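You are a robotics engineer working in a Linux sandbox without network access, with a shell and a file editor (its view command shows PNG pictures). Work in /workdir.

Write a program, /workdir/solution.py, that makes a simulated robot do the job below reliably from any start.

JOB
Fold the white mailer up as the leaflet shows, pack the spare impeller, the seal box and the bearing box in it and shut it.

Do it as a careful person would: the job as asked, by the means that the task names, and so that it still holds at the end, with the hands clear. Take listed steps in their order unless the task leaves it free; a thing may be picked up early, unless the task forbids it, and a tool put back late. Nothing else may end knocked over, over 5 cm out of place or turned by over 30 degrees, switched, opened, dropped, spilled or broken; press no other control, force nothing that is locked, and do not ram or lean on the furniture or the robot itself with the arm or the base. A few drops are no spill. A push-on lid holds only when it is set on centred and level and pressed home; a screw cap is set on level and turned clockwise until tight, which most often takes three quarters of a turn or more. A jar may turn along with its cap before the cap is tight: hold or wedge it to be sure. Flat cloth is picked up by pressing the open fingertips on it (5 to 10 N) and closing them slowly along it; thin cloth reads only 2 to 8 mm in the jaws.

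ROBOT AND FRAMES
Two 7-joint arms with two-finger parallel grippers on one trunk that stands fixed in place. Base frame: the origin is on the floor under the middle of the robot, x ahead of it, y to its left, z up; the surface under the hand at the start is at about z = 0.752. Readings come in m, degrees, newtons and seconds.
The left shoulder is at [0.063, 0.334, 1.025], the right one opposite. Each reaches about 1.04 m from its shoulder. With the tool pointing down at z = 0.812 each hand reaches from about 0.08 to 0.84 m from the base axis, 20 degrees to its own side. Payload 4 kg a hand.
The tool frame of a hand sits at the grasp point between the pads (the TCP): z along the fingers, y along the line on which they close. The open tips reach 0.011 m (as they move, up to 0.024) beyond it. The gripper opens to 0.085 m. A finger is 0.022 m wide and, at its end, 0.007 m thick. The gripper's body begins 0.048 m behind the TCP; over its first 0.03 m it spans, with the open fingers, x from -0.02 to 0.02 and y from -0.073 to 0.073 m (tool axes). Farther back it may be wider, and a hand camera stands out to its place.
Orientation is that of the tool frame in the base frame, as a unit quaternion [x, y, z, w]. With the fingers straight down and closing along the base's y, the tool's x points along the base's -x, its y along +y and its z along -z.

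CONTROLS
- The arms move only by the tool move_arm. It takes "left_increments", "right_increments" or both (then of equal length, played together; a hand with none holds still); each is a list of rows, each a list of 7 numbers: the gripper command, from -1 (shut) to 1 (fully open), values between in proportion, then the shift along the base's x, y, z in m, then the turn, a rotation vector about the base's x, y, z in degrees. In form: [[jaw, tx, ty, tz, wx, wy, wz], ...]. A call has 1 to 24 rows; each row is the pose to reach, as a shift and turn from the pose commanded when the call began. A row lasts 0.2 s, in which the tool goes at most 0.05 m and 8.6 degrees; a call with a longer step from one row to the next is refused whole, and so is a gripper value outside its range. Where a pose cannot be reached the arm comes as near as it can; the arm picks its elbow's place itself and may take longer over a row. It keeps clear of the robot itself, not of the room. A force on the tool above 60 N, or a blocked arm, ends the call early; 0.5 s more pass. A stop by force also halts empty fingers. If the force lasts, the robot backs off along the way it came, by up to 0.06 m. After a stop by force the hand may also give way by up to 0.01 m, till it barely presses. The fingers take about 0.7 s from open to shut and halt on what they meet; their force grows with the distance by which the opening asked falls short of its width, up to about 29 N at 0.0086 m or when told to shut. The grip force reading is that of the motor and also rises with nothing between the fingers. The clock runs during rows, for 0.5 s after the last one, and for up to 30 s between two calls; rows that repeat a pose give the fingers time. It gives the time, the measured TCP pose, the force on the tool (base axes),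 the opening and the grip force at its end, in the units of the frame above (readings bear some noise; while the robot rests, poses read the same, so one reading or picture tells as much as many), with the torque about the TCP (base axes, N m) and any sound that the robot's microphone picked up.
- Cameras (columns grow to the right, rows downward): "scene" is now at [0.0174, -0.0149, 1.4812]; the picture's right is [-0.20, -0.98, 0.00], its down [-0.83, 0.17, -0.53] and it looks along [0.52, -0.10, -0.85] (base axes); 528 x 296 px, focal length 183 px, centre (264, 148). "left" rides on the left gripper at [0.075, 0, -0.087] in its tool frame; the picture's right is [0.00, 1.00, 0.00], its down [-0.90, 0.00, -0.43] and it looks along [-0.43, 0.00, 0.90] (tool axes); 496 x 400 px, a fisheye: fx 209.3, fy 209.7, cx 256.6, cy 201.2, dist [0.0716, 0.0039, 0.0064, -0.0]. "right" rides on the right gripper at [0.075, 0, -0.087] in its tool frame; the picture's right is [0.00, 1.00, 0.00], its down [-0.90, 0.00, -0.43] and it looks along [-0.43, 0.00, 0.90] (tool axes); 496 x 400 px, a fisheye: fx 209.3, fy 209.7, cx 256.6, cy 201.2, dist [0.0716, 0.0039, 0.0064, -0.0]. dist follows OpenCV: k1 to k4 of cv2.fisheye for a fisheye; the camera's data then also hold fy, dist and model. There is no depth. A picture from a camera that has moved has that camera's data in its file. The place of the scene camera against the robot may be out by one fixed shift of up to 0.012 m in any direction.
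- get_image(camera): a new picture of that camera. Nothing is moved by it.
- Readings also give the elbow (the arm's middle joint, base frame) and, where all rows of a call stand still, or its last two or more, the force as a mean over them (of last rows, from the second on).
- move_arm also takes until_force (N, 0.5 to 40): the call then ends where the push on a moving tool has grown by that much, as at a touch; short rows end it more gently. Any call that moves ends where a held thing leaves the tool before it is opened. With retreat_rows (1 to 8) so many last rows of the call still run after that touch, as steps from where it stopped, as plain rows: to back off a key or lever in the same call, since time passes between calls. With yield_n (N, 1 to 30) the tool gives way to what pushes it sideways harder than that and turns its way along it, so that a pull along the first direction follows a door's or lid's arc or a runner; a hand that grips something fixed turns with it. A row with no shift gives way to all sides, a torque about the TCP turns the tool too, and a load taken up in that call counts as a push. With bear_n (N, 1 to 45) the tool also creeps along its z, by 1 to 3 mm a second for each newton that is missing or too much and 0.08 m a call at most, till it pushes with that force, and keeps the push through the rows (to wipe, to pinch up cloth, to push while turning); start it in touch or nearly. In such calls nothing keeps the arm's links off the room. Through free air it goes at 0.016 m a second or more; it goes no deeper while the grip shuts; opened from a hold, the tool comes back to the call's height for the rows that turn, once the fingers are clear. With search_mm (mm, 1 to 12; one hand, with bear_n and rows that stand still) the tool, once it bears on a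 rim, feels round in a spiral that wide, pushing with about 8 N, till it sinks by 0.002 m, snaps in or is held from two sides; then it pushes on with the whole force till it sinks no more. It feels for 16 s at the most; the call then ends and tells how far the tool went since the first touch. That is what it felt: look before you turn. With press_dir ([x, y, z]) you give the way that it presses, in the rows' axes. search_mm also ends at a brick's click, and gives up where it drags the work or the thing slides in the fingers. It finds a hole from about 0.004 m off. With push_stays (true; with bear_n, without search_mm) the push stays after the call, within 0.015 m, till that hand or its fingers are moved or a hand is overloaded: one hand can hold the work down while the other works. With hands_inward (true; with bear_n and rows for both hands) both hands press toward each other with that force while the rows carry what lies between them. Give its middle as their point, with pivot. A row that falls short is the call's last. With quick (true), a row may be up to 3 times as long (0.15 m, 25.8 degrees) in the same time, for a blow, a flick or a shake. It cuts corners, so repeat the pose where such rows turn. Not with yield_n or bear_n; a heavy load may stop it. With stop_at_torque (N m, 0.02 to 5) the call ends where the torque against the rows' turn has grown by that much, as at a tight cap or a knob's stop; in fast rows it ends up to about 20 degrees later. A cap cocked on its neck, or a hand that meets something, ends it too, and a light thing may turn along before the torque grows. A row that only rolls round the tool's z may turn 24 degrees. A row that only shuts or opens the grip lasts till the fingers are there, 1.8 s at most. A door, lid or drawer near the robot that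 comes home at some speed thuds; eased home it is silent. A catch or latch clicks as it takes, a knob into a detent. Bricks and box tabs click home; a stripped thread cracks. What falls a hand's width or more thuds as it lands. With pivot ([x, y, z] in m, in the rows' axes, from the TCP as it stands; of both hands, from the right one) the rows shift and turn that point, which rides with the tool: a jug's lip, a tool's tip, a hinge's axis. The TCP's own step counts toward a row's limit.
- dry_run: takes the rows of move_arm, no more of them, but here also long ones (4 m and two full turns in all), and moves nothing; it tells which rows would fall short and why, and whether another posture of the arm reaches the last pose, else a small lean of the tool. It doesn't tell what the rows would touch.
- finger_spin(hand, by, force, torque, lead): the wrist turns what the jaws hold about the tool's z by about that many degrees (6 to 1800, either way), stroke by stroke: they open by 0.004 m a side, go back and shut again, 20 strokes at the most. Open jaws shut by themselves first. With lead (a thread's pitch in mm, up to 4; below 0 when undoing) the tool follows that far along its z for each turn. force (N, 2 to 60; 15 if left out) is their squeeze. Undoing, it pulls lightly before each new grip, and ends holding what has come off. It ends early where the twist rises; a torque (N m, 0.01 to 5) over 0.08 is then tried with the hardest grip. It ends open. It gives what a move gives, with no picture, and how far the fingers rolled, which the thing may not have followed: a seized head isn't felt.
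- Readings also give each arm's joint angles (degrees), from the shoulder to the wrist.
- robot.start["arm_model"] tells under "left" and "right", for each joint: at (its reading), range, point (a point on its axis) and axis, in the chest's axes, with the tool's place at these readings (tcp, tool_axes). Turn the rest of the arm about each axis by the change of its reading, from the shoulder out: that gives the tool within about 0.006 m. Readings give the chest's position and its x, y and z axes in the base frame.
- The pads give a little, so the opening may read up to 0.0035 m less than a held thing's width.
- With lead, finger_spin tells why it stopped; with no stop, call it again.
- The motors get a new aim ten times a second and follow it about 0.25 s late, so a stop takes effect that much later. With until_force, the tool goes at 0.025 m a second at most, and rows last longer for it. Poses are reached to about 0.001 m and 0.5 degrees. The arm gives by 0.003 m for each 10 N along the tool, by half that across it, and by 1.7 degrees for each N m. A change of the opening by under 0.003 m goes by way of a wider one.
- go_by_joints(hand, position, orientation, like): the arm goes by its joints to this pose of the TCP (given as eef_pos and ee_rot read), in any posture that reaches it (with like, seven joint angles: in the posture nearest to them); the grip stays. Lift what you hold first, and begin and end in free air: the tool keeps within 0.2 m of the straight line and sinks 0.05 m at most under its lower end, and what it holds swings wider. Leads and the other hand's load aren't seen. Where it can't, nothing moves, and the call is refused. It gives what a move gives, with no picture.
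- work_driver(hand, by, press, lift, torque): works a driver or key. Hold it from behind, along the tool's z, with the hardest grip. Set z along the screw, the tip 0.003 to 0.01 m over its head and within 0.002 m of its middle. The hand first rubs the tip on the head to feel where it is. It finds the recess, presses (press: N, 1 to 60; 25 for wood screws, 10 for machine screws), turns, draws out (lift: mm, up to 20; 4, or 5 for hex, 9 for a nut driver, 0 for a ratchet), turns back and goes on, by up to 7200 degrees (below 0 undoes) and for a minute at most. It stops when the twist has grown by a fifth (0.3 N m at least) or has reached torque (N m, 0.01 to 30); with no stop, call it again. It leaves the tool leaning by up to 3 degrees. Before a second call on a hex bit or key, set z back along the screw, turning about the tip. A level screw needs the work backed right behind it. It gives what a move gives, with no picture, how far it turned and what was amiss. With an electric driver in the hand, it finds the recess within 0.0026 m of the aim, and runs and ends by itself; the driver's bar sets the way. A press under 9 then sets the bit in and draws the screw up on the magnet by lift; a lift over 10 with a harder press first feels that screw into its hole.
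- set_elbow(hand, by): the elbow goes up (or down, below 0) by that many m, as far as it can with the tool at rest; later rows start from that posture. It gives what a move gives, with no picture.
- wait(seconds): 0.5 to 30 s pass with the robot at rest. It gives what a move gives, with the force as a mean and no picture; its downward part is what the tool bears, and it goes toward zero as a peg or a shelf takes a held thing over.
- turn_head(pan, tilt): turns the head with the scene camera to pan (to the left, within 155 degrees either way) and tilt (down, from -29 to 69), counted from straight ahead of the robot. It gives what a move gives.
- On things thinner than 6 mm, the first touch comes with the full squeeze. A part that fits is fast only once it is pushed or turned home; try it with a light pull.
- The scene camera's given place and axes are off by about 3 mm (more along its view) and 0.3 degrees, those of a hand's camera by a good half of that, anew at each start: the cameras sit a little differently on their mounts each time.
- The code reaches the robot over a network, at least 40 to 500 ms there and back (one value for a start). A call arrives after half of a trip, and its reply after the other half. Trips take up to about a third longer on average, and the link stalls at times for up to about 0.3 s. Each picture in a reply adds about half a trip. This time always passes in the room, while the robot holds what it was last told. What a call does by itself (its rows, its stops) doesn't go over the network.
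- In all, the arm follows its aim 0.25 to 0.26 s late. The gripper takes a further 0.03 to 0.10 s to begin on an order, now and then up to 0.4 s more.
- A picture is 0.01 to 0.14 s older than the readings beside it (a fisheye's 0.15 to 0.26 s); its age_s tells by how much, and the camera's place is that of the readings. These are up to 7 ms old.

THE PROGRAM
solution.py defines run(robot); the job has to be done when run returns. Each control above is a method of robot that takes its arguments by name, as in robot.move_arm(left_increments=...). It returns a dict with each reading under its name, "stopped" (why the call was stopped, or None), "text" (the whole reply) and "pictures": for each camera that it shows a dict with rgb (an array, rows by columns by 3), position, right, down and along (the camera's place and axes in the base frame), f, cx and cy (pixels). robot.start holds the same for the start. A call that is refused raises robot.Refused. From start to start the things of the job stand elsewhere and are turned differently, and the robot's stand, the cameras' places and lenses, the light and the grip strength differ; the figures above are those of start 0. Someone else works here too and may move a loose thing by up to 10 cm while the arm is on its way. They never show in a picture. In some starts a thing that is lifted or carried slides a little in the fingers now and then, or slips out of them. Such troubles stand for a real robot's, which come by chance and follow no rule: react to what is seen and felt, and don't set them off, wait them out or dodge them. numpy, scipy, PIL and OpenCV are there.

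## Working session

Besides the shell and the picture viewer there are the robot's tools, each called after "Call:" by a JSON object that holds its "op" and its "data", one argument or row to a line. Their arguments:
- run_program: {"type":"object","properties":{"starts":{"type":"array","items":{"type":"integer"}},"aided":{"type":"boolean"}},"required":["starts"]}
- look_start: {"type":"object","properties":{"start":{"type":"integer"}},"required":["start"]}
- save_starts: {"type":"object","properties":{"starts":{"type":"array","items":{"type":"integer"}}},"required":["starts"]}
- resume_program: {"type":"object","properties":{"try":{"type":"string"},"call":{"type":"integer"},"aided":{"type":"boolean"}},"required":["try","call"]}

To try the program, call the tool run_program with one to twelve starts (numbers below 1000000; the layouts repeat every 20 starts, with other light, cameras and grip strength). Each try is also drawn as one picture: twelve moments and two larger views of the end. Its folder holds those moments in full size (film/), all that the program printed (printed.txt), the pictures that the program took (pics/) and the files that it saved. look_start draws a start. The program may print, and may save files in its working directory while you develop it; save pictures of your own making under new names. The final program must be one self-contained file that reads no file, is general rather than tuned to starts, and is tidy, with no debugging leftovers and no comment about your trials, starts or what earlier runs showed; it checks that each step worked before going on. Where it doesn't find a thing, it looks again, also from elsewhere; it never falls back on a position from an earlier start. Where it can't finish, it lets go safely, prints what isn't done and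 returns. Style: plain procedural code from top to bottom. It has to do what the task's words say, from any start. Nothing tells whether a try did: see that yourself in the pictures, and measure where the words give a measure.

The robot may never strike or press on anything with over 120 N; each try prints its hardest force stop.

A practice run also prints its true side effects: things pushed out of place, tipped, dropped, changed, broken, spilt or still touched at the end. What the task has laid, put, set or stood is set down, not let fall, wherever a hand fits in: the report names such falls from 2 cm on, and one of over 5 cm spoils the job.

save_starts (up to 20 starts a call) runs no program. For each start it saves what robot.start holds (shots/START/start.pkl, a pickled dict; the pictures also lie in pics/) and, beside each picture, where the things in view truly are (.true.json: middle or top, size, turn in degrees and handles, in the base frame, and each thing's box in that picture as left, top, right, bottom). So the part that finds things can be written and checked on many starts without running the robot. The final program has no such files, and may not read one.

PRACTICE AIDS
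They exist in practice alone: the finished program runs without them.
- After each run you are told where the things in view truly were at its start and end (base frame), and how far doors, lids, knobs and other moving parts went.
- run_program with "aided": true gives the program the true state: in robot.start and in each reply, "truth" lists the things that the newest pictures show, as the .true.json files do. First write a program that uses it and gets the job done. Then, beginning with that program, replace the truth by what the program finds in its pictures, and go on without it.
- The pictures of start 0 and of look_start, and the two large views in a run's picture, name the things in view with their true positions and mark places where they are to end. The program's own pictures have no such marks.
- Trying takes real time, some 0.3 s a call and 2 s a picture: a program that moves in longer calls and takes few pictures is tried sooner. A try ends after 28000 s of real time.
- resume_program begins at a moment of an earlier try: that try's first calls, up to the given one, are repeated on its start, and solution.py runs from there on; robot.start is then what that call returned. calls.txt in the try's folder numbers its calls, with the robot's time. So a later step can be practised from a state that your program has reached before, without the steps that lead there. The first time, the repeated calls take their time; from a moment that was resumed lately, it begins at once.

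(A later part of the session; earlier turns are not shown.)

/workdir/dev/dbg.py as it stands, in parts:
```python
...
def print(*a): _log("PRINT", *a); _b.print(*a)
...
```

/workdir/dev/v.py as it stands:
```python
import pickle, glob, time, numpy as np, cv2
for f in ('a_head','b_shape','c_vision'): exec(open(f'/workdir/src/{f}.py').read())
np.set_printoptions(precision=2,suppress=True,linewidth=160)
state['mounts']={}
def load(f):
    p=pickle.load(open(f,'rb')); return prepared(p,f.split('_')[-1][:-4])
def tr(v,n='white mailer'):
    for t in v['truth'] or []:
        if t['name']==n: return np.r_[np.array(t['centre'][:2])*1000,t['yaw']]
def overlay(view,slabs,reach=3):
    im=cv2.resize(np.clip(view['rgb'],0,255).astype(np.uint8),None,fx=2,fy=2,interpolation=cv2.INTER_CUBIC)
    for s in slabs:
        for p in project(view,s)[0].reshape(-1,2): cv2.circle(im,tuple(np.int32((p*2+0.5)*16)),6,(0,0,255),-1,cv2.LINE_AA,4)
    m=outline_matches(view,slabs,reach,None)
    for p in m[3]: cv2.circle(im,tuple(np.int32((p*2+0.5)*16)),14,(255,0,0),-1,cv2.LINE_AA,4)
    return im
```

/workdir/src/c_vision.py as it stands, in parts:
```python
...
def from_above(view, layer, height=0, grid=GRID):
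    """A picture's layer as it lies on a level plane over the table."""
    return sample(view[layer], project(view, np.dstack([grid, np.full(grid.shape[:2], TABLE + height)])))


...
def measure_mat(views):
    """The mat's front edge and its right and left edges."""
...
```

```bash
cd /workdir; for s in 14 17; do sed -n '/== fold_front/,/== fold_back/p' runs/040_start$s/log.txt | head -9| cut -c1-250; done; sed -n '/== fold_back/,/== pack/p' runs/040_start14/log.txt | cut -c1-170
```

```text
== fold_front() @34 
#35 53s fold_front:858  L(-25,-142,6)F(-0,-0,0) R(15,39,12)F(-0,1,0)
#36 54s fold_front:860  R(15,39,6)F(8,-7,30) | mai=(0,0,1)y0
#37 55s fold_front:861  L(-24,-140,-0)F(-1,-2,4) R(15,39,6)F(7,-7,33)
#38 57s fold_front:863  L(-25,-137,0)F(-1,-14,6) R(15,39,6)F(7,-6,32)
#39 61s fold_front:864  L(-26,-107,59)F(-1,-6,3) R(15,41,6)F(6,-3,30) | fw=50 low=1 row=1 mai=(-1,2,1)y-1
#40 64s fold_front:865  L(-49,-14,51)F(0,-4,-0) R(15,41,6)F(6,-3,31) | bw=2 fw=132 low=0 row=0 mai=(-1,2,3)y-1t2
#41 66s fold_front:866  L(-49,-3,38)F(-2,-11,8) R(14,41,6)F(6,-3,32) | bw=1 fw=147 lfe=-26 rfe=-26 mai=(-1,2,2)y-1t1
#42 84s fold_front:867 wait L(-50,-1,37)F(-1,-7,4) R(14,42,6)F(4,-2,30) | bw=0 fw=148 lfe=-30 rfe=-30 mai=(-2,3,2)y-2
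== fold_front() @64 
#65 102s fold_front:858  L(-25,-142,6)F(-0,-0,0) R(15,37,11)F(-0,0,1)
#66 103s fold_front:860  R(15,38,6)F(7,-9,28) | mai=(-0,-1,1)y-0
#67 104s fold_front:861  L(-25,-139,-1)F(0,-0,-0) R(15,38,6)F(8,-9,32)
#68 106s fold_front:863  L(-25,-138,-1)F(-2,-16,4) R(15,39,6)F(8,-8,31) | fw=-1 mai=(-0,-0,2)y-0
#69 110s fold_front:864  L(-25,-109,59)F(-2,-6,2) R(15,41,6)F(6,-3,30) | bw=2 fw=49 low=1 row=1 mai=(-1,2,3)y-1t2
#70 113s fold_front:865  L(-50,-14,51)F(0,-3,1) R(15,41,6)F(6,-5,30) | bw=4 fw=133 lfe=-1 rfe=-1 mai=(-1,2,5)y-1t3
#71 115s fold_front:866  L(-50,-4,38)F(-4,-11,7) R(14,41,6)F(6,-5,30) | bw=2 fw=147 lfe=-26 rfe=-26 mai=(-1,3,3)y-1t2
#72 134s fold_front:867 wait L(-50,-2,37)F(-1,-8,5) R(14,43,6)F(5,-2,31) | fw=148 lfe=-31 rfe=-31 mai=(-1,3,3)y-1t1
== fold_back() @50 lfe=-15 rfe=-15 fw=88
#51 98s fold_back:891  L(-60,104,12)F(0,1,0) R(44,-52,47)F(0,0,0)g40.6
#52 99s fold_back:893  L(-60,105,7)F(-3,-6,21)
#53 100s fold_back:894  L(-60,105,7)F(-4,-7,23) R(45,-52,46)F(-0,1,1)g3.0 | fw=90
#54 104s fold_back:895  L(-58,106,8)F(-2,-4,20) R(48,31,134)F(4,-1,-4)g3.1 | bw=61 fw=57 lbe=1 llw=1 low=1 lid=1 mai=(4,31,49)y2t62
#55 105s fold_back:896  L(-59,105,7)F(-2,-4,22) R(47,-26,97)F(2,1,0)g3.1 | bw=30 fw=73 mai=(2,7,28)y1t30
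#56 106s fold_back:897  L(-74,115,30)F(-1,-0,1) | bw=29 fw=74 mai=(-0,6,28)y2t29
#57 109s fold_back:898  L(-130,40,149)F(-1,0,-0) | bw=28
#58 111s fold_back:899  L(-100,-1,130)F(0,1,0) R(45,-51,47)F(0,1,-0)g2.7 | bw=22 fw=90 low=0 mai=(1,0,2)y-0
#59 113s fold_back:900  L(-55,-11,10)F(-0,0,-0) | mai=(1,-1,2)y-0
#60 115s fold_back:901  L(-55,-11,5)F(-3,-4,20) | mai=(1,-1,1)y-0
#61 116s fold_back:902  L(-55,-11,5)F(-3,-4,20) R(45,-52,47)F(-1,0,1)g29.9 | fw=88
#62 120s fold_back:903  L(-55,-10,5)F(-4,-3,20) R(125,249,20)F(1,0,-0) | lid=0
#63 122s fold_back:905  L(-55,-10,5)F(-2,-4,18) R(64,254,22)F(-1,-0,0)
#64 123s fold_back:906  L(-55,-10,5)F(-4,-3,20) R(68,219,114)F(1,0,-0) | bw=38 lid=3
#65 126s fold_back:909  L(-55,-10,5)F(-3,-4,20) R(55,29,199)F(-1,1,0) | bw=95 lfe=-14 lid=8 tf=1
#66 128s fold_back:910  L(-55,-10,5)F(-3,-4,21) R(66,187,144)F(1,1,-1) | bw=50 lid=2
#67 129s fold_back:911  L(-56,-11,31)F(-0,-1,0) | mai=(1,-1,2)y-0
#68 132s fold_back:912  L(-148,-20,13)F(-0,-0,1)
#69 133s fold_back:914  L(-149,-20,6)F(-2,-2,21) | lwt=1
#70 136s fold_back:915  L(-149,-20,6)F(-3,-3,21) R(51,-47,152)F(-0,0,-0) | lid=7 rfe=-14
#71 139s fold_back:917  L(-149,-20,6)F(-2,-3,20) R(31,18,55)F(-1,1,0) | bw=128 lid=1
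#72 141s fold_back:918  L(-149,-20,6)F(-2,-3,20) R(30,5,43)F(1,8,12) | bw=143 lbe=-11 rbe=-11 mai=(1,-1,1)y-0
#73 160s fold_back:919 wait L(-148,-19,6)F(-3,-3,21) R(31,2,39)F(0,4,7) | bw=147 fw=79 lbe=-26 lid=-1 rbe=-26 mai=(1,-2,2)y-0
#74 163s fold_back:920  L(-148,-19,6)F(-2,-2,20) R(55,116,191)F(-0,0,0) | bw=87 lbe=-11 lid=2
#75 164s fold_back:922  L(-169,-20,32)F(0,-1,-0) | lid=1 rbe=-11 mai=(1,-2,1)y-0
#76 167s fold_back:923  L(-240,70,181)F(-1,-0,1) R(241,70,180)F(0,-1,0)
#77 168s look:616  L(-240,70,181)F(-1,-1,0) R(240,70,180)F(0,0,1)
#78 169s look:618 J L(-239,70,180)F(0,0,-0)
#79 171s look:618 J R(241,70,180)F(-0,-1,1)
#80 0s look:619 get_image
#81 0s look:619 get_image
   FIT (445.1,0.8,-89.8) err(0.1,-0.2,0.2) 380 0.82 front=79 back=88
== fold_ears(1,) @81 lbe=-11 lfe=-14 lwt=1 rbe=-11 rfe=-14 llw=1 bw=87 fw=79 lid=1 tf=1
#82 175s fold_ears:942  L(-0,-5,9)F(0,0,0) R(190,90,40)F(1,1,-0)
#83 177s fold_ears:944  L(-0,-5,4)F(-4,-3,20)
#84 182s fold_ears:947  L(-0,-5,4)F(-4,-4,21) R(61,30,18)F(-1,-1,1) | bw=77 rbe=156
#85 184s fold_ears:947  L(-0,-5,4)F(-5,-3,20) R(61,30,18)F(-0,-2,-0) | mai=(1,-0,1)y-0
#86 186s fold_ears:948  L(-0,-5,4)F(-4,-3,20) R(175,20,25)F(0,-0,0) | rbe=88
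#87 192s fold_ears:947  L(-0,-4,4)F(-3,-4,20) R(63,-29,17)F(1,0,0) | fw=82 rfe=156
#88 194s fold_ears:947  L(-0,-4,4)F(-5,-3,20) R(63,-29,17)F(0,1,1)
#89 196s fold_ears:948  L(0,-4,4)F(-4,-3,20) R(175,-21,26)F(0,-0,0) | fw=81 rfe=88
#90 198s fold_ears:949  L(0,-4,4)F(-4,-3,20) R(220,-25,121)F(-0,-0,0)
#91 199s fold_ears:950  L(-0,-5,30)F(1,-0,0)
#92 201s fold_ears:951  L(-200,-25,179)F(-1,1,-0)
== fold_ears(-1,) @92 lbe=-11 lfe=-14 lwt=1 rbe=88 rfe=88 llw=1 bw=77 fw=81 lid=1 tf=1
#93 205s fold_ears:942  L(-189,89,39)F(-1,-0,-0) R(-0,-5,8)F(1,-0,0)
#94 206s fold_ears:944  R(-0,-5,4)F(4,-3,19)
#95 212s fold_ears:947  L(-61,30,17)F(0,-2,2) R(-0,-5,4)F(5,-3,20) | bw=78 lbe=155 mai=(1,1,1)y-0
#96 214s fold_ears:947  L(-61,30,17)F(-0,-1,0) R(-0,-5,4)F(4,-3,20)
#97 217s fold_ears:948  L(-176,19,25)F(-0,-0,-1) R(-0,-5,4)F(4,-4,20) | lbe=88
#98 222s fold_ears:947  L(-63,-28,16)F(-1,-0,-0) R(-1,-5,4)F(3,-3,19) | fw=82 lfe=155
#99 225s fold_ears:947  L(-63,-28,16)F(-1,1,1) R(-1,-5,4)F(3,-4,20) | mai=(-0,1,1)y-0
#100 227s fold_ears:948  L(-175,-21,24)F(-0,-0,-1) R(-1,-5,4)F(4,-3,20) | fw=81 lfe=88
#101 229s fold_ears:949  L(-220,-25,119)F(-1,1,1) R(-1,-5,4)F(3,-3,20)
#102 229s fold_ears:950  R(2,-6,29)F(-0,0,-0)
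#103 232s fold_ears:951  R(198,-23,180)F(0,2,0)
#104 234s look:616  L(-240,71,178)F(-0,-0,0) R(239,71,180)F(-1,1,-0)
#105 235s look:618 J L(-240,71,180)F(-0,0,-1)
#106 237s look:618 J R(240,70,180)F(0,0,0)
#107 0s look:619 get_image
#108 0s look:619 get_image
   FIT (445.9,1.0,-89.9) err(-0.1,-0.0,0.1) 580 0.94 front=81 back=78 rbackear=88 rfrontear=88 lbackear=89 lfrontear=88
== fold_side(1,) @108 lbe=88 lfe=88 lwt=1 rbe=88 rfe=88 llw=1 bw=78 fw=81 lid=1 tf=1
#109 242s fold_side:991  L(-26,-51,44)F(0,0,-1)g45.2 R(240,-20,149)F(-0,0,-0)
#110 244s fold_side:994  L(-26,-51,45)F(-0,0,-1)g3.1 | bw=77 fw=89 mai=(-1,0,2)y-0t1
#111 246s fold_side:996  R(106,73,106)F(-0,-1,0) | bw=86 rlw=2
#112 249s fold_side:997  R(106,51,105)F(2,2,2) | bw=93 fw=91 lid=2 rlw=8 mai=(-1,-1,3)y-0t1
#113 250s fold_side:998  R(220,88,104)F(1,-0,0) | bw=87 fw=90 lid=1 rlw=1 mai=(-1,0,2)y-0t1
#114 252s fold_side:999  R(290,-8,25)F(-1,-0,0) | bw=86 fw=89 mai=(-0,0,2)y-0t1
#115 253s fold_side:1000  L(-34,-51,56)F(0,-0,-0)g2.8 | bw=85 fw=90 low=8 mai=(-3,1,19)y-0t10
#116 254s fold_side:1001  R(223,-8,17)F(3,-0,1) | riw=1 row=1 rwt=1 mai=(-5,1,18)y-0t9
#117 256s fold_side:1002  L(-24,-52,45)F(-1,-0,-0)g2.8 R(222,-8,35)F(1,0,-1) | bw=84 low=1 riw=8 row=16 rwt=9 mai=(-0,0,3)y-0t1
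#118 258s fold_side:1003  R(102,-8,133)F(1,1,1) | rbe=89 rfe=89 riw=5 row=86 rwt=6
#119 261s fold_side:1004  R(78,-8,36)F(-0,1,0)g35.9 | rbe=90 rfe=90 riw=53 row=90 rwt=94 mai=(-0,-1,2)y-0t1
#120 262s fold_side:1008  R(82,-8,29)F(-0,1,2)g31.8 | riw=64 mai=(-0,0,2)y-0t1
#121 263s fold_side:1008  R(86,-8,29)F(-1,-0,1)g31.8 | riw=68
#122 264s fold_side:1008  R(86,-8,30)F(-2,1,-0)g30.1 | riw=73 rwt=91 mai=(1,-1,2)y-0t1
#123 266s fold_side:1008  R(89,-9,31)F(0,0,0)g27.6 | low=0 rbe=89 rfe=89 riw=88 row=89 rwt=80 STOP stopped in row 1 (right hand): the held thing left the tool; the comman
#124 267s fold_side:1008  R(89,-8,31)F(0,-1,0)g27.6 | fw=89 riw=87 mai=(1,0,2)y-0t1
#125 268s fold_side:1008  R(92,-8,33)F(-1,0,0)g22.2 | low=1 rbe=90 rfe=90 riw=108 row=90 rwt=70 mai=(1,-1,2)y-0t1 STOP stopped in row 1 (right hand): the held thing left 
#126 269s fold_side:1008  R(91,-8,34)F(1,0,0)g22.2
#127 270s fold_side:1008  R(92,-8,35)F(1,-0,-2)g17.7
#128 272s fold_side:1008  R(91,-8,33)F(2,-0,-0)g9.6 | fw=90 riw=107 rwt=74
#129 273s fold_side:1009  R(90,-8,33)F(3,-1,2)g9.6 | mai=(-0,-1,2)y-0t1
#130 275s fold_side:1010  R(90,-7,20)F(4,-0,11)g9.6 | low=0 riw=97 rwt=83 TEXT ['heard: click']
#131 276s fold_side:1011  R(90,-8,20)F(1,-0,-0)g29.8 | rbe=89 mai=(1,-1,2)y-0
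#132 279s fold_side:1012  R(91,-6,91)F(-1,-1,-0)
#133 281s fold_side:1013  R(88,-5,79)F(3,-2,11) | rbe=90 riw=94 rwt=85
#134 283s fold_side:1014  R(200,-40,171)F(0,-1,-1)
#135 285s fold_side:1015  L(-24,-52,45)F(-1,0,0)g29.7 | mai=(1,-1,1)y-0
#136 287s fold_side:1016  L(-200,-61,170)F(-1,1,-0) | rbe=89
#137 289s look:616  L(-240,70,180)F(-1,1,-0) R(239,70,180)F(1,-0,-1)
#138 290s look:618 J L(-240,70,180)F(0,-1,-0)
#139 291s look:618 J R(240,70,180)F(0,1,-1)
#140 0s look:619 get_image
#141 0s look:619 get_image
   FIT (445.2,0.6,-89.9) err(0.2,0.6,0.1) 554 0.91 front=90 back=85 rbackear=88 rfrontear=88 lbackear=88 lfrontear=87 router=90 rtop=84 rinner=96
== fold_side(-1,) @141 lbe=88 lfe=88 lwt=1 rbe=89 rfe=90 riw=94 rlw=1 row=90 rwt=85 llw=1 bw=84 fw=90 lid=1 tf=1
#142 296s fold_side:991  L(-240,-19,150)F(1,-0,-0) R(26,-53,44)F(-0,0,0)g45.5
#143 297s fold_side:994  R(25,-52,44)F(0,-1,0)g2.5 | mai=(1,-0,2)y-0
#144 299s fold_side:999  L(-289,-8,24)F(0,-1,-0) | mai=(1,-1,2)y-0
#145 300s fold_side:1000  R(34,-52,56)F(0,0,-1)g2.5 | mai=(3,-0,18)y-0t10
#146 302s fold_side:1001  L(-223,-7,16)F(-3,1,1) R(36,-52,55)F(3,-1,-0)g3.1 | liw=1 low=2 mai=(6,-1,17)y-0t9
#147 303s fold_side:1002  L(-222,-8,35)F(-1,1,-1) R(25,-52,45)F(2,1,1)g2.6 | liw=8 low=16 lwt=8 mai=(1,-0,3)y-0t1
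#148 305s fold_side:1003  L(-102,-8,132)F(-1,1,0) | liw=5 low=85 lwt=6 mai=(1,-0,2)y-0
#149 309s fold_side:1004  L(-78,-8,35)F(2,-1,1)g36.3 | lbe=90 lfe=90 liw=56 low=90 lwt=93
#150 310s fold_side:1008  L(-82,-8,28)F(1,-0,1)g32.6 | liw=65
#151 311s fold_side:1008  L(-85,-8,29)F(1,-0,0)g32.6 | lbe=89 liw=69
#152 312s fold_side:1008  L(-87,-8,30)F(2,0,1)g30.7 | lbe=90 lfe=89 liw=71 low=89
#153 313s fold_side:1008  L(-90,-8,31)F(1,-0,0)g26.9 | lbe=89 liw=94 lwt=77
#154 314s fold_side:1008  L(-91,-8,33)F(3,0,1)g24.0 | liw=93 mai=(-1,-0,3)y-0
#155 316s fold_side:1008  L(-92,-8,34)F(-0,0,-2)g15.3 | lbe=90 lfe=90 liw=109 low=90 lwt=69 mai=(-0,-0,3)y-0t1
#156 317s fold_side:1008  L(-91,-8,33)F(2,-1,-1)g9.3 | liw=111 mai=(-0,-0,2)y-0
#157 318s fold_side:1009  L(-90,-8,33)F(0,0,-0)g9.3
#158 320s fold_side:1010  L(-90,-6,20)F(-1,-0,10)g9.5 | liw=97 lwt=83 mai=(1,-0,1)y-0 TEXT ['heard: click']
#159 322s fold_side:1011  L(-90,-8,20)F(0,1,-0)g30.4 | lbe=89 liw=96 mai=(1,-0,2)y-0
#160 324s fold_side:1012  L(-89,-5,90)F(0,-0,-1)
#161 327s fold_side:1013  L(-88,-4,79)F(-2,-2,12) | lbe=90 liw=92 lwt=88 mai=(1,-0,1)y-0
#162 328s fold_side:1014  L(-200,-42,171)F(-0,-0,-0) | mai=(1,-0,2)y-0
#163 330s fold_side:1015  R(25,-52,45)F(1,0,0)g29.8 | mai=(-0,-0,1)y-0
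#164 333s fold_side:1016  R(200,-60,170)F(-0,0,-0) | lbe=89
#165 334s look:616  L(-240,71,180)F(-0,1,-0) R(240,70,181)F(-0,0,0)
#166 336s look:618 J L(-240,70,180)F(-0,0,-0)
#167 336s look:618 J R(240,70,181)F(0,-0,-0)
#168 0s look:619 get_image
#169 0s look:619 get_image
   FIT (446.2,0.9,-89.8) err(1.2,-0.1,0.2) 533 0.89 front=89 back=85 rbackear=88 rfrontear=88 lbackear=88 lfrontear=88 router=90 rtop=84 rinner=96 louter=90 ltop=84 linne
== pack('spare impeller',) @169 lbe=89 lfe=90 liw=92 low=90 lwt=88 rbe=89 rfe=90 riw=94 rlw=1 row=90 rwt=85 llw=1 bw=84 fw=90 lid=1 tf=1
```

```bash
cd /workdir; cat > /tmp/m.py <<'E'
exec(open('/workdir/dev/v.py').read())
ims=[]
for s in (14,17):
    V=[load(f) for f in sorted(glob.glob(f'/workdir/runs/040_start{s}/00[123]_*.pkl'))]
    ims.append(np.hstack([np.clip(from_above(v,'rgb'),0,255).astype(np.uint8)[::-1,::-1] for v in V]))
    ims.append(np.hstack([np.dstack([np.clip(from_above(v,'green')*255,0,255).astype(np.uint8)[::-1,::-1]]*3) for v in V]))
    print(measure_mat(V), measure_mat(V[1:]), measure_mat(V[:1]))
cv2.imwrite('/tmp/m.png',np.vstack(ims)[...,::-1])
E
python3 /tmp/m.py
```

```text
(np.float64(284.0), np.float64(-636.0), np.float64(708.0)) (np.float64(284.0), np.float64(-632.0), np.float64(692.0)) (np.float64(292.0), np.float64(-636.0), np.float64(708.0))
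(np.float64(436.0), np.float64(-584.0), np.float64(760.0)) (np.float64(436.0), np.float64(-584.0), np.float64(740.0)) (np.float64(444.0), np.float64(-584.0), np.float64(760.0))
```

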